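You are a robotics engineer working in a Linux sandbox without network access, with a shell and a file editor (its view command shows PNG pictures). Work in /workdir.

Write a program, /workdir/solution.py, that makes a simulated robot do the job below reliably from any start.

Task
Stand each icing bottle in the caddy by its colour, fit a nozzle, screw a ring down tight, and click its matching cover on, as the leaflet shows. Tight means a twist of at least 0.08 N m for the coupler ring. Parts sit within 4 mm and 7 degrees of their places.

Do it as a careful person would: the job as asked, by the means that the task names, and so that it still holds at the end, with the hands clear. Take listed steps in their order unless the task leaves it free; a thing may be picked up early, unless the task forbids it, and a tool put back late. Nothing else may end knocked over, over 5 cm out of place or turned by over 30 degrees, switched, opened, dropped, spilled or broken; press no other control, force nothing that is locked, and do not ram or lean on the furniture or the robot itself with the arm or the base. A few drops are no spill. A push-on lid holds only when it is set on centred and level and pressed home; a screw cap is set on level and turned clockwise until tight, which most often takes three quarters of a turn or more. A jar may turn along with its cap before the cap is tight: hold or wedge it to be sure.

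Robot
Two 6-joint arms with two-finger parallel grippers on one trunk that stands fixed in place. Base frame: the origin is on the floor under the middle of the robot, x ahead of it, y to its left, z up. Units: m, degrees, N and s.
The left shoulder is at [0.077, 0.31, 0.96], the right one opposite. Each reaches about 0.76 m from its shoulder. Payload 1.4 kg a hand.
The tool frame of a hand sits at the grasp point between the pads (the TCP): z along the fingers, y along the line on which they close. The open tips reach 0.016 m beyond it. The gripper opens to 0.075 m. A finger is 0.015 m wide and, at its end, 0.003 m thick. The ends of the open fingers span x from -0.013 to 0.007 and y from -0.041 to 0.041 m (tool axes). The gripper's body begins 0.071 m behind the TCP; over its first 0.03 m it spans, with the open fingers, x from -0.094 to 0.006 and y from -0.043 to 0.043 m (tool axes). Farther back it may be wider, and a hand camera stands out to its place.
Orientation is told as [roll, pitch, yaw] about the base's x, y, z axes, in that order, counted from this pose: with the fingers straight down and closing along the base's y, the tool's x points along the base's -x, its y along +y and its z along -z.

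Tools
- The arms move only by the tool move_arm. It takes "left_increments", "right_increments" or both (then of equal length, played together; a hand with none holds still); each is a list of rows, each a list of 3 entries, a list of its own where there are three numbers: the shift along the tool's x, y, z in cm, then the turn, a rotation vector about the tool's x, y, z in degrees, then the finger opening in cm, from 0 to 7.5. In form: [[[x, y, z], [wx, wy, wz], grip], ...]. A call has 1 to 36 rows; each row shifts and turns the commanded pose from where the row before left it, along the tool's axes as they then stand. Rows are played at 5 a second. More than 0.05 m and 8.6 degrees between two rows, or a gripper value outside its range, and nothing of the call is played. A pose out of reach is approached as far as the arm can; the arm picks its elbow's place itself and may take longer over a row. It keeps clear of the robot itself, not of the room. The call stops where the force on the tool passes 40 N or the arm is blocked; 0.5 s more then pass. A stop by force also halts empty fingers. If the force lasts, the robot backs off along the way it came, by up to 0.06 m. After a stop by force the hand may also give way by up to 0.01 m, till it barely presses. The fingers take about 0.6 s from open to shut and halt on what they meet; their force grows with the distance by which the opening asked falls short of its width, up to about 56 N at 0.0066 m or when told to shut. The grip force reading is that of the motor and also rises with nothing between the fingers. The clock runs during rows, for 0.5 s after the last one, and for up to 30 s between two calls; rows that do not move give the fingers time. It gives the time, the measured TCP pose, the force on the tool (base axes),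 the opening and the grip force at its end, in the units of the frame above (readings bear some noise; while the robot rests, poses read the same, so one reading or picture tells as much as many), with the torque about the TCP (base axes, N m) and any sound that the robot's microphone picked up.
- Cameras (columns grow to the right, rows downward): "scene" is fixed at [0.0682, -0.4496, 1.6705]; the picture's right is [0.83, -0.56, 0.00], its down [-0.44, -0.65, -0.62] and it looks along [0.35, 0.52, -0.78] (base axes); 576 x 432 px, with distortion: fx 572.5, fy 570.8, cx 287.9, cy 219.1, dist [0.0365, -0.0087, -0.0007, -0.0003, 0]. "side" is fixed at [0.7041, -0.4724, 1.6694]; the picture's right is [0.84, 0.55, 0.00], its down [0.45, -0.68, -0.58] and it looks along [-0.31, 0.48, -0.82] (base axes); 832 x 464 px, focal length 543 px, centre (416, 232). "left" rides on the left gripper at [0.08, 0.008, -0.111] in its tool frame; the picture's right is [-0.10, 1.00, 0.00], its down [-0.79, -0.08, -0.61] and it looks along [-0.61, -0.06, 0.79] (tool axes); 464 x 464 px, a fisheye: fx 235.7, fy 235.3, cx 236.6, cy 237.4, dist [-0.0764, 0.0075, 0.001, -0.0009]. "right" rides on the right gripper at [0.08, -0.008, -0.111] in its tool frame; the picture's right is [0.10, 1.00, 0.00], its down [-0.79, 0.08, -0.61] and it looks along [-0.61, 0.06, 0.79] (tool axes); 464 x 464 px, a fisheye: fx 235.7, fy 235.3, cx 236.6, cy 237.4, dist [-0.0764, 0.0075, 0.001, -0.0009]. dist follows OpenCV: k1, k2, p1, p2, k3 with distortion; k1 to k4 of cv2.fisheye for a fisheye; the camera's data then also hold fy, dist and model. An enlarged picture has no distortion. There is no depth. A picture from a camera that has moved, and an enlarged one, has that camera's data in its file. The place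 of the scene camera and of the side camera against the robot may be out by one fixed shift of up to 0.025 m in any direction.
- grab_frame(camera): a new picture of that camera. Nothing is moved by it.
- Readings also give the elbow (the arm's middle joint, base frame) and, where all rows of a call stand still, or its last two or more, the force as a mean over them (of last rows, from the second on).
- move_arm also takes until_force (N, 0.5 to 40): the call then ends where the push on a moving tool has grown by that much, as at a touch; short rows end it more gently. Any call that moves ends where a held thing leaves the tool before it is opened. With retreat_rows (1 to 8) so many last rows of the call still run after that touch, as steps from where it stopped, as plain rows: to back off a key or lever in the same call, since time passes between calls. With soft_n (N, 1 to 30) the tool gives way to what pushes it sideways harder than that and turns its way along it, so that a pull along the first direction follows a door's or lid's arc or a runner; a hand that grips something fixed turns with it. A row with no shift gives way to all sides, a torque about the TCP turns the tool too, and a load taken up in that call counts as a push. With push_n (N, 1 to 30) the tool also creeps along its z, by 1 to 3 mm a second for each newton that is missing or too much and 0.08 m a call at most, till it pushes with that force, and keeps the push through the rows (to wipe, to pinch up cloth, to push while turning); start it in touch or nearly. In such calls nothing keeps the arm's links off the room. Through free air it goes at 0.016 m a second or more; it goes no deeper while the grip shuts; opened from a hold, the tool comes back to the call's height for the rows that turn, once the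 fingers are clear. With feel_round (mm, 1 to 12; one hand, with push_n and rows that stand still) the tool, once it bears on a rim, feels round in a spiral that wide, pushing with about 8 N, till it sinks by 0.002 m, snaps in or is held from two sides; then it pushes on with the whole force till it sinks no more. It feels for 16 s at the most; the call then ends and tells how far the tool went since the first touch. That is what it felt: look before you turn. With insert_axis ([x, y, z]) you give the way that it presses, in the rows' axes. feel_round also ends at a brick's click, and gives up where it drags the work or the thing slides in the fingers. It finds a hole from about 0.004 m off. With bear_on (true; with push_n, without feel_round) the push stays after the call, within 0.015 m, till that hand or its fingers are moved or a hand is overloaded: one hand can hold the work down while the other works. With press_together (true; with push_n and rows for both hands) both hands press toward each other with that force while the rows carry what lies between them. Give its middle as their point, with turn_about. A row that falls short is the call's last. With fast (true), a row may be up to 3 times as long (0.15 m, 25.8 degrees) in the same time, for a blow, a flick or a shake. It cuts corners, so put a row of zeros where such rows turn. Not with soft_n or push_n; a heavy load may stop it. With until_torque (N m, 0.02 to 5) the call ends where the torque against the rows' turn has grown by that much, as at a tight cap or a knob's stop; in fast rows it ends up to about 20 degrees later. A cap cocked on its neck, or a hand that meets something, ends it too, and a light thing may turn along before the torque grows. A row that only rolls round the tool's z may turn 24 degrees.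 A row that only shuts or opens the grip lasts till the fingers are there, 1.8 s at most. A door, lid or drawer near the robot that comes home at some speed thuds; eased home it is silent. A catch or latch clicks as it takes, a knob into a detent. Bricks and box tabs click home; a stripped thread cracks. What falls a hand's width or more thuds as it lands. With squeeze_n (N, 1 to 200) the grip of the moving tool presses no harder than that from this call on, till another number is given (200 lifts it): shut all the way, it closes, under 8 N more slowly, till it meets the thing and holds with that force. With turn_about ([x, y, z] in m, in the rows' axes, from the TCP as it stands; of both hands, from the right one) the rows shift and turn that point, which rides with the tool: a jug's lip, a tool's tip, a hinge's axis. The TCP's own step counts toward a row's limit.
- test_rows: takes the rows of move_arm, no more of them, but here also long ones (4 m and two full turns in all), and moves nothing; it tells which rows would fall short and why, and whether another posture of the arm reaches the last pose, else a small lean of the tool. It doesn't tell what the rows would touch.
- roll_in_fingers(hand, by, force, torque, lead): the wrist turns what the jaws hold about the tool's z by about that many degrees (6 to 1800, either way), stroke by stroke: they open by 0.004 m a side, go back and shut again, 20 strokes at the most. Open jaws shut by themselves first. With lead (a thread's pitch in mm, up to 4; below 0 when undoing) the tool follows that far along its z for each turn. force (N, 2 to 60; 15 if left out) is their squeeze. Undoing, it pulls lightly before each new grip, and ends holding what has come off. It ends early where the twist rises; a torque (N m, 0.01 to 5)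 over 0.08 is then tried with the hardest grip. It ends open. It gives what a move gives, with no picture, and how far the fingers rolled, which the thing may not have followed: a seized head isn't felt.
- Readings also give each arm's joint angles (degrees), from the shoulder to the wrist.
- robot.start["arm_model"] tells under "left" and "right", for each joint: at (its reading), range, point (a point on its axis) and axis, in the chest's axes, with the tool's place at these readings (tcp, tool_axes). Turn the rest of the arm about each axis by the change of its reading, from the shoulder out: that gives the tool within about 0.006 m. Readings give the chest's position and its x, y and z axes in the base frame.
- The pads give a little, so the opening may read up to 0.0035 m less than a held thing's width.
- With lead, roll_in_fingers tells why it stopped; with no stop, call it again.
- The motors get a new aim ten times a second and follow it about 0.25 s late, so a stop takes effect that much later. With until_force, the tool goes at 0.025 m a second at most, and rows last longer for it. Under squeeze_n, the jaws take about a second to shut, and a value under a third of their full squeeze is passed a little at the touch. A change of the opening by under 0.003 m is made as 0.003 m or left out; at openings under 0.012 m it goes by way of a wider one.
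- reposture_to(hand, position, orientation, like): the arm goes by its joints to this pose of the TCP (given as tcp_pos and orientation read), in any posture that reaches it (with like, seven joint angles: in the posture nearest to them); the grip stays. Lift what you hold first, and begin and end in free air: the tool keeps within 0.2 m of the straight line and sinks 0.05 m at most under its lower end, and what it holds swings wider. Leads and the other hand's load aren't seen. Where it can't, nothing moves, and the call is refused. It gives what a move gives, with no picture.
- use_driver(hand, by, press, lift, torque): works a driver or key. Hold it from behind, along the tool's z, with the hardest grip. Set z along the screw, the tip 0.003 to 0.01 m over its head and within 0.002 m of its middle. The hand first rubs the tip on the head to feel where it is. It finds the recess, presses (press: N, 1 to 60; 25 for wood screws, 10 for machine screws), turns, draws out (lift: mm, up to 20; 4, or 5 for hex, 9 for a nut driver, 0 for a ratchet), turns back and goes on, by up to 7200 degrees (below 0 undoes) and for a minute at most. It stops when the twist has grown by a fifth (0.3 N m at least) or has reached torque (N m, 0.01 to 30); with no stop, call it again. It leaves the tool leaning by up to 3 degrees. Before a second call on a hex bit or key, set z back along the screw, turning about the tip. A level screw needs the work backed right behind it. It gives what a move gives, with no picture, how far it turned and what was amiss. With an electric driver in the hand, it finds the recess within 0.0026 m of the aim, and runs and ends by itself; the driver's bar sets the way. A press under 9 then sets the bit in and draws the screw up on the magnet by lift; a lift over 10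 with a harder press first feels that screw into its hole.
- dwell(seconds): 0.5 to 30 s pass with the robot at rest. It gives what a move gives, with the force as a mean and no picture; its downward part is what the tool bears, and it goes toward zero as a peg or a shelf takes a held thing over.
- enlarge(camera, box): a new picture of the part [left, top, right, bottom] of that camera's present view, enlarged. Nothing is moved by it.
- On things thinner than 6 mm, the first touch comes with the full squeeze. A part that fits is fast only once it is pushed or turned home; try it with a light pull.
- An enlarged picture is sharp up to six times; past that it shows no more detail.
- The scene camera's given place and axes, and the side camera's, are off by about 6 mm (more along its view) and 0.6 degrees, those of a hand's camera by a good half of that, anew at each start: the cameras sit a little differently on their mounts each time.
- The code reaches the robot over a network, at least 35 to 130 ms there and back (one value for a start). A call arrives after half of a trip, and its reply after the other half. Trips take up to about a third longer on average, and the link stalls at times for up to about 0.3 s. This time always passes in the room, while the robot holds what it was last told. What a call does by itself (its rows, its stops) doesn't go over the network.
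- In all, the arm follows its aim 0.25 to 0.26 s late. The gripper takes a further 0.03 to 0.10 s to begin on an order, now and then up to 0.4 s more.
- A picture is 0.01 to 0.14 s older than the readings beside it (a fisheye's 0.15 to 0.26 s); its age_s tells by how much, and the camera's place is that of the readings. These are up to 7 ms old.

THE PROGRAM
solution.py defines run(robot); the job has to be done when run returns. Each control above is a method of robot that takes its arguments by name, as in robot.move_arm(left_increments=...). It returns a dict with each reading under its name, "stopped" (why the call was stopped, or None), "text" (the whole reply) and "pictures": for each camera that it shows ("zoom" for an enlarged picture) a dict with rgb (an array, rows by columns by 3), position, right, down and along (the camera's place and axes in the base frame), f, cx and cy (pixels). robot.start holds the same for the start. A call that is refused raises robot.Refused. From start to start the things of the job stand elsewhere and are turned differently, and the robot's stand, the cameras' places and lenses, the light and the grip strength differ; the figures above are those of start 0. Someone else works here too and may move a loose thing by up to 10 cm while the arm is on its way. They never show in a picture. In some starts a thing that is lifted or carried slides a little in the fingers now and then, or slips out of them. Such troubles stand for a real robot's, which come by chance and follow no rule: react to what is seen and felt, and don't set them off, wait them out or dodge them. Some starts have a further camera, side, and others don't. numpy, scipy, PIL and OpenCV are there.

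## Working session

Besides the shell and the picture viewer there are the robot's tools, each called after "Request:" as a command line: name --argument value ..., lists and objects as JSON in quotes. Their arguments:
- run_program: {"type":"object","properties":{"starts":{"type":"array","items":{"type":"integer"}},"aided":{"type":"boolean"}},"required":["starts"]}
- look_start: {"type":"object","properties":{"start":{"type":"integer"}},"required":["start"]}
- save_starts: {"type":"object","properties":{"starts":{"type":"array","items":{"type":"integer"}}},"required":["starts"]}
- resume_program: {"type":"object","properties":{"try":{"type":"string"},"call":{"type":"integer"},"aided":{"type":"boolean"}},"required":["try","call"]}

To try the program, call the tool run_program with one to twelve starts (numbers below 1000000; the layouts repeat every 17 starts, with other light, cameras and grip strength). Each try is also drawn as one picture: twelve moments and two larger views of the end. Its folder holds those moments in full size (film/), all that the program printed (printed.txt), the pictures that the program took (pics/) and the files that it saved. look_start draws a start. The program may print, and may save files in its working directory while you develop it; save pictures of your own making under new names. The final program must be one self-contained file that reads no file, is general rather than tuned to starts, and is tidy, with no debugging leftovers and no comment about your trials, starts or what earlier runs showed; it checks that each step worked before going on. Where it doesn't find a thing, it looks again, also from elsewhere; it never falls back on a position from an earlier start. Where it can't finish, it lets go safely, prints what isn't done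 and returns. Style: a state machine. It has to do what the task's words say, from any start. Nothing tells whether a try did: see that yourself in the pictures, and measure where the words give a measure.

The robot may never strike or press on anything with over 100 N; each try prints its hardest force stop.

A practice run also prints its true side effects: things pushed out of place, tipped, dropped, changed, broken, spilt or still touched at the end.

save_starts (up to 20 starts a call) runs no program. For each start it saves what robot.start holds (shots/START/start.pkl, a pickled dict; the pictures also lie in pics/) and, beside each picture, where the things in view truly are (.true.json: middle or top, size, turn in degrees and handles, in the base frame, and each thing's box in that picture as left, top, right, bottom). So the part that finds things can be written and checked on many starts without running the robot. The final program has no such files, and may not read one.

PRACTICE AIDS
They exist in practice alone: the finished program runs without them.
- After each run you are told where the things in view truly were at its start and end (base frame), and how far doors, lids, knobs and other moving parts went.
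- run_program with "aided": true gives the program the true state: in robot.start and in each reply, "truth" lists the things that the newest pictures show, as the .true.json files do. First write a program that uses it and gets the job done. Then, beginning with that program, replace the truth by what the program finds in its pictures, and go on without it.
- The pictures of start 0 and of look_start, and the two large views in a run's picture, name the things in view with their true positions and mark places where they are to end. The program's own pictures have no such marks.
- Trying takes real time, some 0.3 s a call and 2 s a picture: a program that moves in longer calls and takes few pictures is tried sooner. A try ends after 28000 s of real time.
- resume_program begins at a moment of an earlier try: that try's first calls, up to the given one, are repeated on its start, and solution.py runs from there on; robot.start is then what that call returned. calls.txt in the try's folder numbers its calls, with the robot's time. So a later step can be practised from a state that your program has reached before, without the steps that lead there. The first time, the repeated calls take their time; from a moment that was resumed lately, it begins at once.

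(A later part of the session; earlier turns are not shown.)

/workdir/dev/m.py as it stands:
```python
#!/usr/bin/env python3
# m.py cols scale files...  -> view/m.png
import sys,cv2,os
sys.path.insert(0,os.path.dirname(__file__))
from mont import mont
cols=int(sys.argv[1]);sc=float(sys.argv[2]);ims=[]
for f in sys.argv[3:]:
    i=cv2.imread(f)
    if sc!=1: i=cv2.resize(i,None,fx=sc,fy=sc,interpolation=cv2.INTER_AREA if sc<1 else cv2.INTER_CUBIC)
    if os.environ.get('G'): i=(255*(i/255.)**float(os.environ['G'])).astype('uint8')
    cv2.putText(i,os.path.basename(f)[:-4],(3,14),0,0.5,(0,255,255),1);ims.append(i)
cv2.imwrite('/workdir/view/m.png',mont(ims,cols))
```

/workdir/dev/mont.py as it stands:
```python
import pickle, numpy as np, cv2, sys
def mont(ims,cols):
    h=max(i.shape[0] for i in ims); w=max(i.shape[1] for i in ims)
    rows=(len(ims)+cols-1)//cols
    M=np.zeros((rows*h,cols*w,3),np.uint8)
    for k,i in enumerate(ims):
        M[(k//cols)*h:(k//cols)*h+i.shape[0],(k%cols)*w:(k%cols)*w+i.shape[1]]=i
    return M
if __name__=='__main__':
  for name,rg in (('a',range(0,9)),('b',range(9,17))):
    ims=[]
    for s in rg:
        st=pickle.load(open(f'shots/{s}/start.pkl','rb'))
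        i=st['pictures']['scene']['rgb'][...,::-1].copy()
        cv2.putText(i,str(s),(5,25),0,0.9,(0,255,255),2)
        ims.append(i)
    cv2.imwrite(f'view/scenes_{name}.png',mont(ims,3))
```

```bash
cd /workdir; cat dev/debug.py dev/stop.py dev/w.sh dev/l.sh; ls runs/022_start108 | head -20; dev/w.sh 108 022 1340 1420 | cut -c1-230 | head -150
```

```text
# ---- development hooks
import builtins, pickle, time, os
np.set_printoptions(precision=4, suppress=True, linewidth=200)
_LOG = open(os.environ.get('LOGTO', 'log.txt'), 'a')
_N = [0]; _REC = []; _TRUTH = [None]; _T0 = time.time()
def log(*a): builtins.print(*a, file=_LOG, flush=True)
def print(*a):
    log('PRINT', *a)
    if a[0].startswith(('All', 'Not')): builtins.print(*a)
def mm(v): return (np.asarray(v) * 1e3).round(1).tolist()
def dg(v): return (np.asarray(v) / DEG).round(1).tolist()
_call = Link.call
def _logged(self, control, **k):
    r = _call(self, control, **k); _N[0] += 1
    if control in ('grab_frame', 'enlarge'):
        _TRUTH[0] = r.get('truth'); return r
    for a in self.arms:
        if a.side + '_increments' in k or k.get('hand') == a.side:
            extra = [l for l in r['text'].split('\n') if not l.startswith(('left_', 'right_', 'clock', 'chest', 'left joints', 'right joints'))]
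            a._line = (f"#{_N[0]} t{r['clock']} {a.side[0]} n{len(k.get(a.side + '_increments', []))}", {x: y for x, y in k.items() if 'increments' not in x} or '', mm(a.pose.apply(PINCH)), 'F', r[a.side + '_force'], 'T', r[a.side + '_wrist_torque'], 'o', round(a.opening * 1e3, 1), r[a.side + '_gripper_force'], r['stopped'] or '', extra or '')
    return r
Link.call = _logged
_play = Arm.play
def _played(self, path, *a, **k):
    self._line = (); out = _play(self, path, *a, **k)
    log(*self._line, 'lag', mm(self.read.p - self.command.p))
    _REC.append((_N[0], self.side, self.q.copy(), self.command.p, self.command.R, self.read.p, self.read.R, self.value('force'), self.value('wrist_torque')))
    return out
Arm.play = _played
_update = Belief.update
def _updated(self, H, fit, floor): _update(self, H, fit, floor)
_fit = View.fit; _FITS = []
def _fitted(self, *a):
    f = _fit(self, *a); _FITS.append((self, f)); return f
View.fit = _fitted
_photo = Arm.photograph
def _photographed(self, *a):
    pic = _photo(self, *a); _flush(); pic.n = _N[0]; pic.draw = (255 * (pic.rgb[..., ::-1] / 255.) ** .7).astype(np.uint8).copy(); _PIC.append(pic); return pic
Arm.photograph = _photographed
_PIC = []
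def _flush():
    while _PIC:
        pic = _PIC.pop(); os.makedirs('dbg', exist_ok=True); cv2.imwrite(f'dbg/{pic.n:04d}.jpg', pic.draw[::-1, ::-1], [1, 90])
_see = World.see
def _seen(self, arm, picture, thing, **k):
    del _FITS[:]; out = _see(self, arm, picture, thing, **k)
    fits = [(v, f) for v, f in _FITS if f]
    if fits and hasattr(picture, 'draw'):
        v, f = fits[0]; best = max(fits, key=lambda x: x[1].quality)[1]
        if out != HIDDEN or thing.in_hand:
            p = thing.pose; e = ''
            if _TRUTH[0] and out == SEEN:
                c = [t for t in _TRUTH[0] if t['name'].endswith(thing.shape.name) or thing.shape is COVER and 'cover' in t['name']]
                c = [np.r_[t['centre'][:2], t['foot_top_z'][0]] - np.r_[thing.middle[:2], p.p[2]] for t in c]
                c = min(c, key=np.linalg.norm, default=None)
                if c is not None and np.linalg.norm(c) < .03: e = f'ERR{(-c * 1e3).round().astype(int).tolist()}'
            log(f"   see{arm.side[0]}#{picture.n} {thing}{'*' if thing.in_hand else ''} q" + '/'.join(f'{x.quality:.2f}' for _, x in fits), f"sh{f.share:.2f} n{f.count} d", mm(f.twist[:3]), dg(np.linalg.norm(f.twist[3:])), 'own', mm(thing.own.p), 'lean', dg(angle_between(p.axis, UP)), e, '' if out == SEEN else out.upper())
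        for u in v.outline(thing.shape, (f if out == SEEN and len(fits) == 1 else best).pose, 5)[1]:
            x, y = np.round(u).astype(int); picture.draw[y, x] = {SEEN: (0, 255, 0), HIDDEN: (255, 255, 0), MISSING: (0, 0, 255)}[out]
    return out
World.see = _seen
def _wrap(name):
    inner = getattr(Job, name)
    def state(self):
        if os.environ.get('CK', '1') == '1' and name in ('choose', 'lower', 'screw', 'search', 'recover'): save(self, name)
        g = self.grasp
        log(f'== {name} real{time.time() - _T0:.0f}', self.step and (self.step[0].name, COLOUR_NAMES[self.step[1]]), self.part or '',
            (g.arm.side, 'tilt', dg(np.arctan2(-g.hold.axis[0], -g.hold.axis[2])), 'yaw', dg(g.yaw), round(float(g.score), 2)) if g and name in ('fetch', 'lower') else '', self.spot and ('SPOT', mm(self.spot.foot.p)) or '')
        if STOP(self, name): _flush(); pickle.dump(_REC, open('rec.pkl', 'wb')); return None
        try: return inner(self)
        except Trouble: raise
        except Exception:
            import traceback; log('CRASH', traceback.format_exc()); builtins.print('CRASH'); return None
        finally:
            _flush()
            if name == 'finish': pickle.dump(_REC, open('rec.pkl', 'wb'))
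    state.__name__ = name; setattr(Job, name, state)
for _n in ('survey', 'search', 'choose', 'fetch', 'carry', 'lower', 'release', 'inspect', 'press', 'press_on_top', 'screw', 'recover', 'finish', 'review', 'set_upright', 'unscrew'):
    if hasattr(Job, _n): _wrap(_n)
def STOP(job, name): return False
class _P(pickle.Pickler):
    def persistent_id(s, o):
        if isinstance(o, type) and globals().get(o.__name__) is o: return 'g:' + o.__name__
        if isinstance(o, (Lathe, Block)): return 'g:' + o.name.upper()
        if o is s.robot: return 'robot'
def save(job, name):
    os.makedirs('ck', exist_ok=True); link = job.world.link; state = link.state
    link.state = {k: v for k, v in state.items() if k != 'pictures'}
    for a in job.world.arms: a.lens.soft = a.lens.rgb = a.lens.classes = None
    with open(f'ck/{_N[0]:04d}_{name}.ck', 'wb') as f:
        p = _P(f); p.robot = link.robot; p.dump((job, _N[0]))
    link.state = state
def load(robot, path):
    class U(pickle.Unpickler):
        def persistent_load(s, i): return robot if i == 'robot' else globals()[i[2:]]
    job, _N[0] = U(open(path, 'rb')).load(); return job
def resume(robot, path):
    job = load(robot, path); job.survey = getattr(job, path.split('/')[-1][5:-3]); job.run()
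def STOP(job, name): return job.troubles > 10 or name == 'search' and job.searches[job.sought()[0]] >= 1 and job.sought()[0].last_place is not None
#!/bin/bash
# w.sh start batch from to [grep -v pattern]: log lines between call numbers
W=${W:-150} /workdir/dev/l.sh $1 $2 | awk -v a=$3 -v b=$4 '{if(match($0,/#[0-9]+/)) n=substr($0,RSTART+1,RLENGTH-1)+0; if(n>=a&&n<=b) print}' | sed -E 's/ t[0-9.]+ / /; s/ T \[[^]]*\]//; s/ n[0-9]+ d / d/' | grep -vE "${5:-zzzz}"
#!/bin/bash
# l.sh start [batch]: compact log
d=$(ls -d /workdir/runs/${2:-*}_start$1 | tail -1); cat $d/log.txt | sed "s/, /,/g; s/'//g; s/  */ /g" | cut -c1-${W:-190}
calls.txt
ck
dbg
film
film.png
log.txt
pics
printed.txt
rec.pkl
solution.py
#1340 l n2 {squeeze_n: 25} [399.8,-120.1,751.1] F [-0.2,0.3,1.9] o 16.0 25.6 lag [-1.1,0.3,-1.1]
#1341 l n4 [400.5,-120.5,769.4] F [0.9,-0.3,-2.4] o 16.0 26.0 lag [0.7,-0.4,-3.8]
 seel#1342 pink cover* q0.82/0.83 sh0.47 d[-4.1,5.8,2.4] 1.1 own [5.5,-0.2,19.9] lean 0.6 ERR[5,1,2] 
 seer#1343 caddy q0.86 sh0.28 d[-0.9,-0.7,0.4] 0.6 own [638.6,-40.6,739.3] lean 0.3 ERR[6,0,-1] 
 seer#1343 pink cover* q0.80/0.83 sh0.48 d[-5.3,-8.3,4.9] 0.2 own [5.4,-0.2,20.1] lean 0.5 ERR[4,0,2] 
== carry real2739 (cover,pink) pink cover 
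#1344 r n2 [251.0,-458.9,960.0] F [-3.9,1.7,-2.9] o 16.0 0.1 lag [0.9,1.1,-0.0]
#1345 l n17 [630.3,61.6,912.7] F [3.7,-2.1,2.1] o 16.0 26.4 lag [-1.0,1.0,0.2]
 seel#1346 pink cover* q0.60/0.89 sh0.42 d[-7.4,3.8,2.2] 0.3 own [5.0,-0.1,19.9] lean 1.4 ERR[6,-1,1] 
 seel#1346 leaflet q1.00 sh0.41 d[1.7,-3.5,-2.3] 1.0 own [691.3,1.8,741.4] lean 1.9 
 seel#1346 caddy q0.85/0.84 sh0.61 d[-0.1,0.9,-1.1] 0.2 own [638.7,-40.3,739.3] lean 0.3 ERR[6,1,-1] 
 seel#1346 pink bottle q0.96 sh0.50 d[-1.7,0.6,1.6] 0.5 own [-100.1,1.0,9.4] lean 0.4 ERR[6,0,1] 
 seel#1346 yellow bottle q0.90 sh0.48 d[-2.7,2.7,3.0] 0.3 own [-34.7,0.3,9.2] lean 0.4 ERR[6,0,0] 
 seel#1346 green bottle q0.58/0.68 sh0.46 d[0.8,-1.3,-1.1] 0.4 own [34.4,-1.7,9.2] lean 0.4 ERR[5,0,1] 
 seel#1346 blue bottle q0.76 sh0.27 d[0.0,0.0,-0.3] 0.5 own [100.7,-0.7,9.0] lean 0.1 ERR[5,-1,0] 
 seel#1346 nozzle q0.47/0.46 sh0.58 d[-2.5,1.0,2.1] 0.5 own [-0.5,0.5,82.6] lean 1.4 ERR[7,0,-1] 
 seel#1346 yellow cover q0.79/0.83 sh1.00 d[3.6,-4.2,-2.6] 0.4 own [0.4,0.7,104.0] lean 3.5 ERR[6,-1,-1] 
#1347 r n7 [248.4,-300.2,939.9] F [-0.1,0.5,-0.4] o 16.0 0.1 lag [-1.5,-0.1,0.0]
== lower real2746 (cover,pink) pink cover (left,tilt,42.1,yaw,-22.8,2.0) 
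#1348 l n4 [629.6,62.1,889.2] F [0.8,-0.6,2.5] o 16.0 26.1 lag [-1.0,1.5,0.6]
 seel#1349 pink cover* q0.84/0.84 sh0.40 d[-10.1,5.3,3.3] 2.6 own [4.5,-0.1,20.0] lean 2.7 ERR[6,2,1] 
 seel#1349 pink bottle q0.94 sh0.46 d[-1.1,1.7,1.1] 0.6 own [-100.2,1.0,9.4] lean 0.4 ERR[6,0,1] 
 seel#1349 yellow bottle q0.87/0.89 sh0.53 d[-1.4,1.3,1.4] 0.6 own [-34.6,0.3,9.2] lean 0.4 ERR[6,0,1] 
 seel#1349 green bottle q0.91 sh0.22 d[0.6,-0.9,-0.7] 0.1 own [34.4,-1.7,9.2] lean 0.4 ERR[5,0,1] 
 seel#1349 nozzle q0.72/0.69 sh0.47 d[-5.5,2.9,3.3] 2.1 own [-0.1,0.5,82.6] lean 1.1 ERR[6,0,-1] 
 seel#1349 ring q0.73/0.75 sh0.74 d[0.1,-0.0,0.1] 0.2 own [-0.0,0.1,73.3] lean 0.6 ERR[6,0,0] 
 seel#1349 ring q0.74/0.73 sh0.72 d[-0.4,0.3,0.1] 0.1 own [0.1,0.1,73.2] lean 0.9 ERR[6,0,0] 
 seel#1349 yellow cover q0.77/0.77 sh1.00 d[1.7,-1.6,-0.7] 1.5 own [0.5,0.6,104.0] lean 3.5 ERR[6,0,-1] 
 seer#1350 leaflet q0.97 sh0.31 d[2.2,-1.3,0.8] 1.0 own [691.3,1.8,741.4] lean 2.0 
 seer#1350 caddy q0.80 sh0.35 d[-0.6,-0.6,-1.4] 0.5 own [638.4,-40.2,739.2] lean 0.3 ERR[6,1,-1] 
 seer#1350 pink bottle q0.78/0.80 sh0.53 d[0.5,0.4,-0.6] 0.5 own [-100.2,1.0,9.3] lean 0.4 ERR[6,0,1] 
 seer#1350 yellow bottle q0.90 sh0.52 d[-5.6,-3.5,2.9] 0.2 own [-34.6,0.3,9.2] lean 0.4 ERR[6,0,0] 
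 seer#1350 nozzle q0.65/0.65 sh0.54 d[-12.8,-9.8,5.3] 0.6 own [-0.1,0.4,82.6] lean 0.9 ERR[6,0,-1] 
 seer#1350 ring q0.78/0.78 sh0.71 d[2.5,1.6,-1.2] 0.3 own [-0.0,0.1,73.3] lean 0.6 ERR[6,0,0] 
 seer#1350 ring q0.58/0.57 sh0.68 d[4.0,3.0,-1.9] 0.4 own [0.2,0.1,73.2] lean 0.9 ERR[6,0,0] 
 seer#1350 pink cover* q0.75/0.92 sh0.40 d[-34.9,-26.5,11.2] 0.4 own [5.9,0.0,20.5] lean 0.4 ERR[6,1,0] 
 seer#1350 yellow cover q0.75/0.80 sh1.00 d[8.2,4.9,-3.2] 0.7 own [0.5,0.5,104.0] lean 3.3 ERR[6,0,-1] 
#1351 l n1 [630.8,60.3,886.5] F [-11.9,4.6,-0.9] o 16.0 26.3 lag [-0.0,-0.2,-0.0]
#1352 l n1 [630.1,60.7,883.8] F [0.9,0.2,1.8] o 16.0 26.4 lag [-0.7,0.2,0.3]
#1353 l n1 [630.5,60.8,880.0] F [-7.1,1.9,-1.0] o 16.0 26.8 lag [-0.3,0.3,-0.5]
 seel#1354 pink cover* q0.78/0.81 sh0.44 d[-7.1,4.0,3.1] 1.3 own [5.3,0.4,20.0] lean 0.7 ERR[8,2,1] 
 seel#1354 pink bottle q0.94 sh0.38 d[0.1,1.4,0.7] 0.3 own [-100.2,1.0,9.4] lean 0.3 ERR[6,0,1] 
 seel#1354 yellow bottle q0.88 sh0.36 d[-0.3,0.6,0.7] 0.7 own [-34.6,0.3,9.2] lean 0.4 ERR[6,0,0] 
 seel#1354 nozzle q0.66/0.60 sh0.47 d[-6.6,3.7,3.6] 1.5 own [-0.0,0.5,82.5] lean 1.1 ERR[6,0,-1] 
 seel#1354 ring q0.79/0.81 sh0.74 d[0.3,-0.1,0.2] 0.3 own [-0.0,0.1,73.3] lean 0.6 ERR[6,0,0] 
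 seel#1354 ring q0.81/0.81 sh0.72 d[-0.1,0.1,0.0] 0.2 own [0.1,0.1,73.2] lean 0.9 ERR[6,0,0] 
 seel#1354 yellow cover q0.76/0.77 sh1.00 d[1.7,-1.5,-0.5] 1.5 own [0.6,0.5,104.0] lean 3.5 ERR[6,0,-1] 
 seer#1355 leaflet q0.94 sh0.31 d[-0.5,-0.2,0.8] 0.9 own [691.3,1.8,741.5] lean 2.0 
 seer#1355 caddy q0.78/0.77 sh0.36 d[-0.8,-0.4,0.2] 0.4 own [638.6,-40.0,739.2] lean 0.3 ERR[6,1,-1] 
 seer#1355 pink bottle q0.77/0.80 sh0.52 d[-1.1,-0.8,0.4] 0.5 own [-100.2,1.0,9.3] lean 0.3 ERR[6,0,1] 
 seer#1355 yellow bottle q0.94 sh0.52 d[-6.5,-4.0,3.3] 0.2 own [-34.6,0.3,9.2] lean 0.4 ERR[6,0,0] 
 seer#1355 nozzle q0.60/0.64 sh0.52 d[-18.0,-13.5,7.4] 0.6 own [0.0,0.4,82.5] lean 1.0 ERR[6,0,-1] 
 seer#1355 ring q0.74/0.75 sh0.72 d[2.6,1.6,-1.2] 0.1 own [-0.0,0.1,73.3] lean 0.6 ERR[6,0,0] 
 seer#1355 ring q0.61/0.58 sh0.67 d[5.8,4.3,-2.6] 0.4 own [0.2,0.1,73.2] lean 0.9 ERR[6,0,0] 
 seer#1355 pink cover* q0.77/0.91 sh0.39 d[-13.9,-10.4,4.7] 0.5 own [5.8,0.4,20.4] lean 0.5 ERR[7,1,0] 
 seer#1355 yellow cover q0.69/0.74 sh1.00 d[8.0,4.8,-3.1] 0.5 own [0.6,0.5,104.0] lean 3.4 ERR[6,0,-1] 
#1356 l n1 [630.2,60.9,874.0] F [6.7,-3.6,1.4] o 16.0 26.0 lag [-0.5,0.2,-3.4]
#1357 l n1 [631.4,60.6,875.3] F [6.1,-2.5,-0.1] o 16.0 25.8 lag [0.7,0.1,-2.1]
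#1358 l n1 [630.6,60.6,875.8] F [11.1,-5.0,1.1] o 16.0 26.3 lag [-0.1,0.1,-1.6]
#1359 l n1 [629.9,60.5,874.3] F [6.3,-3.1,0.9] o 16.0 26.3 lag [-0.8,0.0,-0.0]
#1360 l n1 [630.2,61.1,871.3] F [6.0,-2.6,0.6] o 16.0 26.0 lag [-0.5,0.6,-0.0]
#1361 l n1 [631.0,61.0,871.6] F [0.9,-0.4,0.8] o 16.0 25.7 lag [0.2,0.5,3.2]
#1362 l n1 [631.1,60.2,869.0] F [1.1,-0.2,1.8] o 16.0 26.5 lag [0.3,-0.2,3.6]
#1363 l n1 [631.0,60.6,866.1] F [0.6,-0.4,2.0] o 16.0 26.6 lag [0.3,0.1,3.7]
#1364 l n1 [632.6,59.3,864.1] F [-0.3,0.0,2.5] o 16.0 26.0 lag [1.7,-1.1,4.6]
== press real2763 (cover,pink) pink cover 
#1365 l n7 [634.0,58.8,861.7] F [-6.5,3.1,6.7] o 16.0 25.7 lag [14.2,-6.5,18.7]
#1366 l n4 [635.5,57.6,860.1] F [-7.5,2.2,11.6] o 16.0 26.8 lag [22.5,-10.7,26.4]
#1367 l n4 [635.6,58.1,858.4] F [1.4,0.4,15.8] o 16.0 26.1 lag [29.4,-13.3,33.7]
#1368 l n4 [636.2,57.7,856.2] F [-5.6,1.7,18.9] o 16.0 26.4 lag [37.2,-16.8,40.2]
#1369 l n4 [635.4,57.8,852.5] F [-5.7,1.4,21.1] o 16.0 26.3 lag [43.7,-19.8,44.9]
#1370 l n2 {squeeze_n: np.float64(29.1)} [635.5,57.5,852.4] F [-3.8,1.8,21.7] o 16.0 25.8 lag [43.8,-20.1,44.8]
#1371 l n4 [635.3,56.3,849.8] F [-0.4,0.4,23.3] o 16.0 25.5 lag [51.0,-24.7,50.3]
#1372 l n2 {squeeze_n: np.float64(31.3)} [635.4,57.0,849.1] F [-3.5,0.4,23.0] o 16.0 31.7 lag [51.1,-24.0,49.6]
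#1373 l n4 [634.4,57.4,844.7] F [-0.3,-0.3,26.2] o 16.0 31.9 lag [57.7,-26.8,53.0]
#1374 l n2 {squeeze_n: np.float64(34.2)} [634.4,57.4,844.7] F [0.7,-0.7,25.9] o 16.0 31.8 lag [57.7,-26.8,53.0]
#1375 l n4 [634.7,56.9,843.2] F [-4.7,0.4,29.4] o 16.0 32.4 lag [65.7,-30.7,59.0]
#1376 l n16 [633.1,59.0,864.2] F [-2.4,0.7,0.5] o 16.0 32.0 lag [2.2,-1.6,4.7]
PRINT press: the pink cover does not click
== recover real2808 (cover,pink) pink cover 
#1377 l n1 [633.6,59.3,864.9] F [0.0,0.1,-0.7] o 16.0 31.9 lag [0.5,0.3,0.6]
== carry real2810 (cover,pink) pink cover 
#1378 r n6 [250.6,-460.6,960.4] F [-3.9,3.3,-1.9] o 16.0 0.1 lag [0.4,-0.4,0.6]
#1379 l n5 [631.3,60.9,914.0] F [-5.8,1.9,-1.8] o 16.0 31.5 lag [0.5,0.4,1.8]
 seel#1380 pink cover* q1.00 sh0.38 d[-8.1,4.4,3.6] 1.7 own [5.3,0.4,19.2] lean 1.1 ERR[7,0,2] 
 seel#1380 leaflet q1.00 sh0.38 d[1.8,-2.4,-1.9] 0.7 own [691.4,1.7,741.4] lean 2.1 
 seel#1380 caddy q0.82/0.81 sh0.55 d[0.9,0.7,0.1] 0.3 own [638.9,-39.9,739.2] lean 0.3 ERR[5,1,-1] 
 seel#1380 pink bottle q0.92 sh0.52 d[-1.6,-0.6,1.4] 0.4 own [-100.1,0.9,9.4] lean 0.3 ERR[6,2,1] 
 seel#1380 yellow bottle q0.72/0.82 sh0.48 d[-0.1,0.4,0.1] 0.4 own [-34.6,0.3,9.2] lean 0.4 ERR[5,0,0] 
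 seel#1380 green bottle q0.62/0.72 sh0.46 d[1.8,-2.8,-2.3] 0.4 own [34.4,-1.7,9.2] lean 0.4 ERR[5,1,0] 
 seel#1380 blue bottle q1.00 sh0.27 d[-0.3,0.4,0.3] 0.6 own [100.7,-0.4,8.9] lean 0.4 ERR[6,1,0] 
 seel#1380 nozzle q0.52/0.52 sh0.56 d[-7.2,3.9,6.1] 0.7 own [0.0,0.4,82.5] lean 0.9 ERR[5,2,-1] 
 seel#1380 ring q0.65/0.61 sh0.67 d[0.2,-0.0,-0.1] 0.2 own [-0.0,0.1,73.3] lean 0.6 ERR[5,0,0] 
 seel#1380 ring q0.34/0.51 sh0.64 d[-2.0,1.0,2.0] 0.5 own [0.1,0.1,73.2] lean 0.9 MISSING
 seel#1380 yellow cover q0.74/0.68 sh1.00 d[0.2,-0.0,-0.1] 0.1 own [0.6,0.5,104.0] lean 3.4 ERR[6,1,-1] 
#1381 r n7 [249.5,-300.2,940.3] F [2.9,-0.6,2.2] o 16.0 0.1 lag [-0.6,-0.7,0.3]
== lower real2819 (cover,pink) pink cover (left,tilt,41.1,yaw,-22.8,2.0) 
#1382 l n4 [630.2,60.3,887.8] F [4.4,-1.6,-0.4] o 16.0 31.9 lag [-0.9,0.1,-0.2]
 seel#1383 pink cover* q0.86/0.88 sh0.43 d[-7.3,3.9,1.9] 0.5 own [5.3,0.4,19.2] lean 0.7 ERR[5,0,2] 
 seel#1383 pink bottle q0.95 sh0.43 d[-2.6,-1.7,1.7] 0.3 own [-100.1,0.9,9.4] lean 0.3 ERR[6,2,1] 
 seel#1383 yellow bottle q0.89 sh0.54 d[-1.9,2.9,1.8] 1.1 own [-34.6,0.4,9.2] lean 0.4 ERR[5,0,0] 
 seel#1383 green bottle q0.80 sh0.20 d[3.7,-6.0,-3.8] 0.2 own [34.4,-1.8,9.2] lean 0.5 ERR[5,0,0] 
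 seel#1383 nozzle q0.70/0.75 sh0.46 d[-9.5,4.9,5.8] 1.1 own [-0.0,0.4,82.5] lean 0.9 ERR[5,2,-1] 
 seel#1383 ring q0.79/0.82 sh0.74 d[-1.0,1.3,0.7] 0.1 own [-0.0,0.1,73.3] lean 0.6 ERR[5,0,0] 
 seel#1383 ring q0.74/0.82 sh0.72 d[-1.2,0.2,1.1] 0.3 own [0.2,0.1,73.2] lean 0.9 ERR[6,2,0] 
 seel#1383 yellow cover q0.72/0.78 sh1.00 d[-0.1,0.2,0.3] 1.0 own [0.7,0.5,104.0] lean 3.5 ERR[6,0,-1] 
 seer#1384 leaflet q1.00 sh0.31 d[1.3,-0.5,1.2] 1.1 own [691.3,1.7,741.5] lean 2.1 
 seer#1384 caddy q0.78/0.81 sh0.36 d[0.5,0.2,-1.9] 0.3 own [638.7,-40.3,739.1] lean 0.3 ERR[5,1,-1] 
 seer#1384 pink bottle q0.78/0.84 sh0.53 d[16.8,12.1,-9.3] 1.2 own [-100.1,0.9,9.4] lean 0.3 ERR[6,2,1] 
 seer#1384 yellow bottle q0.91 sh0.52 d[-4.8,-2.8,2.5] 0.2 own [-34.6,0.4,9.2] lean 0.4 ERR[5,0,0] 
 seer#1384 nozzle q0.37/0.67 sh0.53 d[5.2,3.3,-1.9] 1.0 own [0.6,0.7,82.4] lean 2.4 ERR[5,1,-1] 
 seer#1384 ring q0.78/0.77 sh0.71 d[3.6,2.3,-1.5] 0.3 own [-0.0,0.1,73.3] lean 0.6 ERR[5,0,0] 
 seer#1384 ring q0.31/0.66 sh0.62 d[2.2,1.4,-1.2] 0.5 own [1.1,0.4,72.9] lean 0.6 ERR[7,1,0] 
 seer#1384 pink cover* q0.59/0.92 sh0.48 d[-41.4,-34.7,13.6] 0.3 own [5.4,0.3,22.0] lean 1.5 ERR[7,1,0] 
 seer#1384 yellow cover q0.76/0.77 sh1.00 d[5.7,3.6,-2.2] 0.4 own [0.7,0.5,104.0] lean 3.5 ERR[6,0,-1] 
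#1385 l n1 [627.9,60.5,885.4] F [10.2,-4.2,0.7] o 16.0 32.4 lag [-0.9,0.0,-1.7]
#1386 l n1 [627.7,61.0,883.6] F [8.2,-3.4,-0.8] o 16.0 31.9 lag [-1.1,0.2,-0.5]
#1387 l n1 [629.0,60.9,883.6] F [1.1,-0.9,0.9] o 16.0 32.4 lag [0.2,0.0,2.4]
 seel#1388 pink cover* q0.75/0.87 sh0.49 d[4.2,-2.3,-1.1] 0.8 own [4.3,0.3,21.0] lean 0.9 ERR[7,2,1] 
 seel#1388 pink bottle q0.96 sh0.37 d[-1.3,1.1,1.5] 0.3 own [-100.1,0.9,9.4] lean 0.3 ERR[6,2,1] 
 seel#1388 yellow bottle q0.91 sh0.54 d[-1.8,2.6,1.8] 0.7 own [-34.6,0.4,9.1] lean 0.4 ERR[5,0,0] 
 seel#1388 nozzle q0.72/0.75 sh0.47 d[-7.3,5.0,4.0] 1.9 own [0.4,1.4,82.2] lean 0.8 ERR[6,1,-1] 
 seel#1388 ring q0.82/0.81 sh0.75 d[-1.2,1.4,0.9] 0.1 own [0.0,0.1,73.3] lean 0.6 ERR[5,0,0] 
 seel#1388 ring q0.87/0.87 sh0.74 d[-1.6,1.2,1.1] 0.3 own [0.9,0.8,72.8] lean 0.8 ERR[7,1,-1] 
 seel#1388 yellow cover q0.70/0.75 sh1.00 d[-0.0,0.1,0.3] 0.9 own [0.7,0.5,104.0] lean 3.6 ERR[6,1,-1] 
 seer#1389 leaflet q0.97 sh0.31 d[-0.4,-0.2,0.8] 0.9 own [691.3,1.7,741.5] lean 2.2 
 seer#1389 caddy q0.79/0.79 sh0.36 d[0.3,0.3,-0.6] 0.5 own [638.7,-40.3,739.1] lean 0.3 ERR[5,1,-1] 
 seer#1389 pink bottle q0.82/0.83 sh0.53 d[14.9,10.7,-7.9] 1.1 own [-100.0,0.8,9.4] lean 0.3 ERR[6,2,1] 
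 seer#1389 yellow bottle q0.88/0.94 sh0.52 d[-5.9,-3.5,3.1] 0.2 own [-34.6,0.4,9.1] lean 0.3 ERR[5,0,0] 
 seer#1389 nozzle q0.65/0.69 sh0.53 d[-20.8,-15.6,8.6] 0.4 own [0.4,1.3,82.2] lean 1.0 ERR[6,1,-1] 
 seer#1389 ring q0.72/0.75 sh0.71 d[2.9,1.8,-1.2] 0.1 own [0.0,0.1,73.3] lean 0.6 ERR[5,0,0] 
 seer#1389 ring q0.66/0.66 sh0.71 d[3.0,2.3,-1.3] 0.4 own [0.8,0.7,72.9] lean 0.6 ERR[7,1,-1] 
 seer#1389 pink cover* q0.74/0.96 sh0.44 d[-27.2,-21.0,9.2] 0.5 own [5.1,0.3,21.8] lean 0.7 ERR[7,1,0] 
 seer#1389 yellow cover q0.71/0.78 sh1.00 d[8.6,5.2,-3.3] 0.5 own [0.7,0.5,104.0] lean 3.5 ERR[6,1,-1] 
#1390 l n1 [629.3,62.5,880.0] F [-2.4,0.6,0.3] o 16.0 32.0 lag [0.3,1.7,2.1]
#1391 l n1 [629.2,61.5,878.3] F [-5.0,2.1,0.2] o 16.0 31.8 lag [0.4,0.8,0.4]
#1392 l n1 [630.2,60.0,874.9] F [-9.3,2.5,-1.0] o 16.0 31.8 lag [1.3,-0.7,-0.0]
#1393 l n1 [630.1,59.1,874.3] F [0.5,0.5,2.4] o 16.0 31.6 lag [1.2,-1.7,2.4]
#1394 l n1 [629.7,59.7,870.2] F [-4.1,1.6,1.8] o 16.0 31.8 lag [0.8,-1.1,1.4]
#1395 l n1 [629.7,59.0,867.1] F [-1.4,0.7,2.7] o 16.0 32.7 lag [0.8,-1.8,1.3]
#1396 l n1 [630.1,59.2,864.1] F [0.2,-0.5,3.3] o 16.0 31.5 lag [1.2,-1.6,1.2]
== press real2837 (cover,pink) pink cover 
#1397 l n7 [632.3,58.8,861.8] F [-6.2,2.8,6.5] o 16.0 31.3 lag [14.9,-7.0,16.3]
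#1398 l n5 [633.3,58.6,860.1] F [-5.2,1.6,10.9] o 16.0 31.5 lag [23.0,-10.2,24.4]
#1399 l n5 [635.9,58.1,858.4] F [-4.9,2.3,13.6] o 16.0 31.6 lag [32.7,-13.8,32.0]
#1400 l n5 [636.1,57.9,856.4] F [-5.1,1.8,17.1] o 16.0 32.0 lag [40.4,-17.3,39.1]
#1401 l n5 [634.8,58.3,853.2] F [-4.8,1.7,20.4] o 16.0 32.2 lag [46.8,-20.2,44.8]
#1402 l n2 {squeeze_n: np.float64(28.4)} [634.8,58.2,853.2] F [-4.8,1.2,20.8] o 16.0 32.2 lag [46.8,-20.3,44.8]
#1403 l n5 [633.7,58.4,848.7] F [-4.8,1.5,22.6] o 16.0 32.2 lag [53.5,-23.5,48.8]
#1404 l n2 {squeeze_n: np.float64(30.6)} [633.7,58.4,848.8] F [-5.1,2.1,22.9] o 16.0 31.9 lag [53.5,-23.5,48.9]
```

```bash
cd /workdir; dev/w.sh 108 022 1404 1420 'see' | cut -c1-200; dev/w.sh 108 022 1230 1345 'see' | grep -A16 '== press' | cut -c1-200; python3 dev/m.py 3 0.9 runs/022_start108/dbg/{1354,1355,1388,1389,1416,1418}.jpg
```

```text
#1404 l n2 {squeeze_n: np.float64(30.6)} [633.7,58.4,848.8] F [-5.1,2.1,22.9] o 16.0 31.9 lag [53.5,-23.5,48.9]
#1405 l n4 [632.5,59.0,844.8] F [-4.3,1.2,24.8] o 16.0 32.3 lag [60.3,-26.3,53.1]
#1406 l n2 {squeeze_n: np.float64(32.8)} [632.5,59.0,844.8] F [-4.0,0.7,25.0] o 16.0 32.4 lag [60.3,-26.3,53.1]
#1407 l n4 [633.2,59.1,843.0] F [-8.1,2.3,30.7] o 16.0 31.6 lag [69.1,-29.7,59.1]
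#1408 l n2 {squeeze_n: np.float64(38.7)} [633.2,59.0,843.0] F [-7.0,3.3,29.8] o 16.0 31.9 lag [69.1,-29.8,59.1]
#1409 l n4 [633.0,57.8,841.8] F [-4.1,1.5,32.0] o 16.0 30.8 lag [77.2,-34.5,65.3]
#1410 l n2 {squeeze_n: np.float64(40.0)} [633.5,57.5,842.0] F [-3.5,1.3,31.7] o 16.0 31.9 lag [77.7,-34.8,65.4]
#1411 l n4 [635.7,56.5,840.3] F [-0.1,-0.4,34.6] o 16.0 32.3 lag [88.3,-39.4,70.8]
#1412 l n20 [634.2,58.5,864.3] F [-6.9,3.8,-1.3] o 16.0 32.2 [heard: snap] lag [5.1,-1.7,1.4]
PRINT press: the pink cover does not click
== recover real2901 (cover,pink) pink cover 
#1413 l n1 [636.0,58.1,864.0] F [-7.0,3.6,-0.9] o 16.0 31.6 lag [1.8,-0.4,-0.3]
== carry real2903 (cover,pink) pink cover 
#1414 r n6 [250.2,-459.8,961.0] F [-4.9,1.9,-3.4] o 16.0 0.0 lag [0.0,0.1,1.2]
#1415 l n5 [629.8,61.8,907.1] F [4.1,-2.0,-2.9] o 16.0 32.0 lag [0.9,1.2,-4.8]
#1417 r n7 [249.1,-299.5,939.7] F [-1.9,1.5,-1.7] o 16.0 0.1 lag [-0.9,0.5,-0.2]
== lower real2917 (cover,pink) pink cover (left,tilt,44.0,yaw,-22.8,2.0) 
#1418 l n4 [629.0,60.8,885.5] F [6.2,-3.2,0.4] o 16.0 31.8 lag [-1.4,0.9,-2.4]
== recover real2923 (cover,pink) pink cover 
== press real2639 (cover,blue) blue cover 
#1274 r n6 [651.4,-139.3,862.7] F [4.7,2.2,8.3] o 16.3 26.2 lag [12.8,2.8,14.3]
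#1275 r n4 [651.0,-138.7,861.1] F [-7.3,-2.0,10.5] o 16.3 26.2 lag [18.9,5.0,21.3]
#1276 r n4 [650.7,-137.7,859.8] F [1.1,-0.7,17.0] o 16.3 26.8 lag [25.2,7.7,28.2]
#1277 r n4 [651.1,-138.5,857.4] F [-6.7,-1.5,20.3] o 16.0 25.5 lag [32.4,8.6,33.8]
#1278 r n2 {squeeze_n: np.float64(28.3)} [651.4,-138.3,857.5] F [-5.4,-1.2,20.5] o 16.0 26.4 lag [32.7,8.8,33.9]
#1279 r n4 [650.8,-138.3,854.3] F [-2.5,-1.6,22.7] o 16.0 26.0 lag [39.2,10.7,38.5]
#1280 r n2 {squeeze_n: np.float64(30.7)} [651.2,-138.0,854.4] F [-6.0,-1.3,22.8] o 16.0 32.1 lag [39.6,10.9,38.6]
#1281 r n4 [650.8,-138.3,850.9] F [-5.4,-1.3,23.1] o 16.0 32.1 lag [46.2,12.5,42.6]
#1282 r n2 {squeeze_n: np.float64(31.1)} [650.8,-138.3,850.9] F [-5.5,-1.8,22.9] o 16.0 31.7 lag [46.2,12.5,42.6]
#1283 r n4 [649.7,-137.9,846.4] F [-6.2,-1.7,26.5] o 16.0 31.5 [heard: snap] lag [52.3,14.7,45.4]
#1284 r n13 [652.1,-139.3,864.9] F [11.6,2.7,1.7] o 16.0 32.5 lag [2.7,0.2,1.2]
== release real2680 (cover,blue) blue cover 
#1285 r n2 [652.1,-139.2,864.6] F [0.4,0.9,-0.4] o 31.9 0.1 lag [2.7,0.3,0.9]
#1286 r n4 [637.4,-142.7,885.5] F [9.8,3.0,0.2] o 31.9 0.0 lag [2.1,0.6,0.3]
== inspect real2684 (cover,blue) blue cover 
== choose real2686 (cover,blue) blue cover [ WARN:0@0.019] global loadsave.cpp:275 findDecoder imread_('runs/022_start108/dbg/1418.jpg'): can't open/read file: check file path/integrity
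Traceback (most recent call last):
  File "/workdir/dev/m.py", line 9, in <module>
    if sc!=1: i=cv2.resize(i,None,fx=sc,fy=sc,interpolation=cv2.INTER_AREA if sc<1 else cv2.INTER_CUBIC)
                ~~~~~~~~~~^^^^^^^^^^^^^^^^^^^^^^^^^^^^^^^^^^^^^^^^^^^^^^^^^^^^^^^^^^^^^^^^^^^^^^^^^^^^^^
cv2.error: OpenCV(4.12.0) /io/opencv/modules/imgproc/src/resize.cpp:4208: error: (-215:Assertion failed) !ssize.empty() in function 'resize'
```

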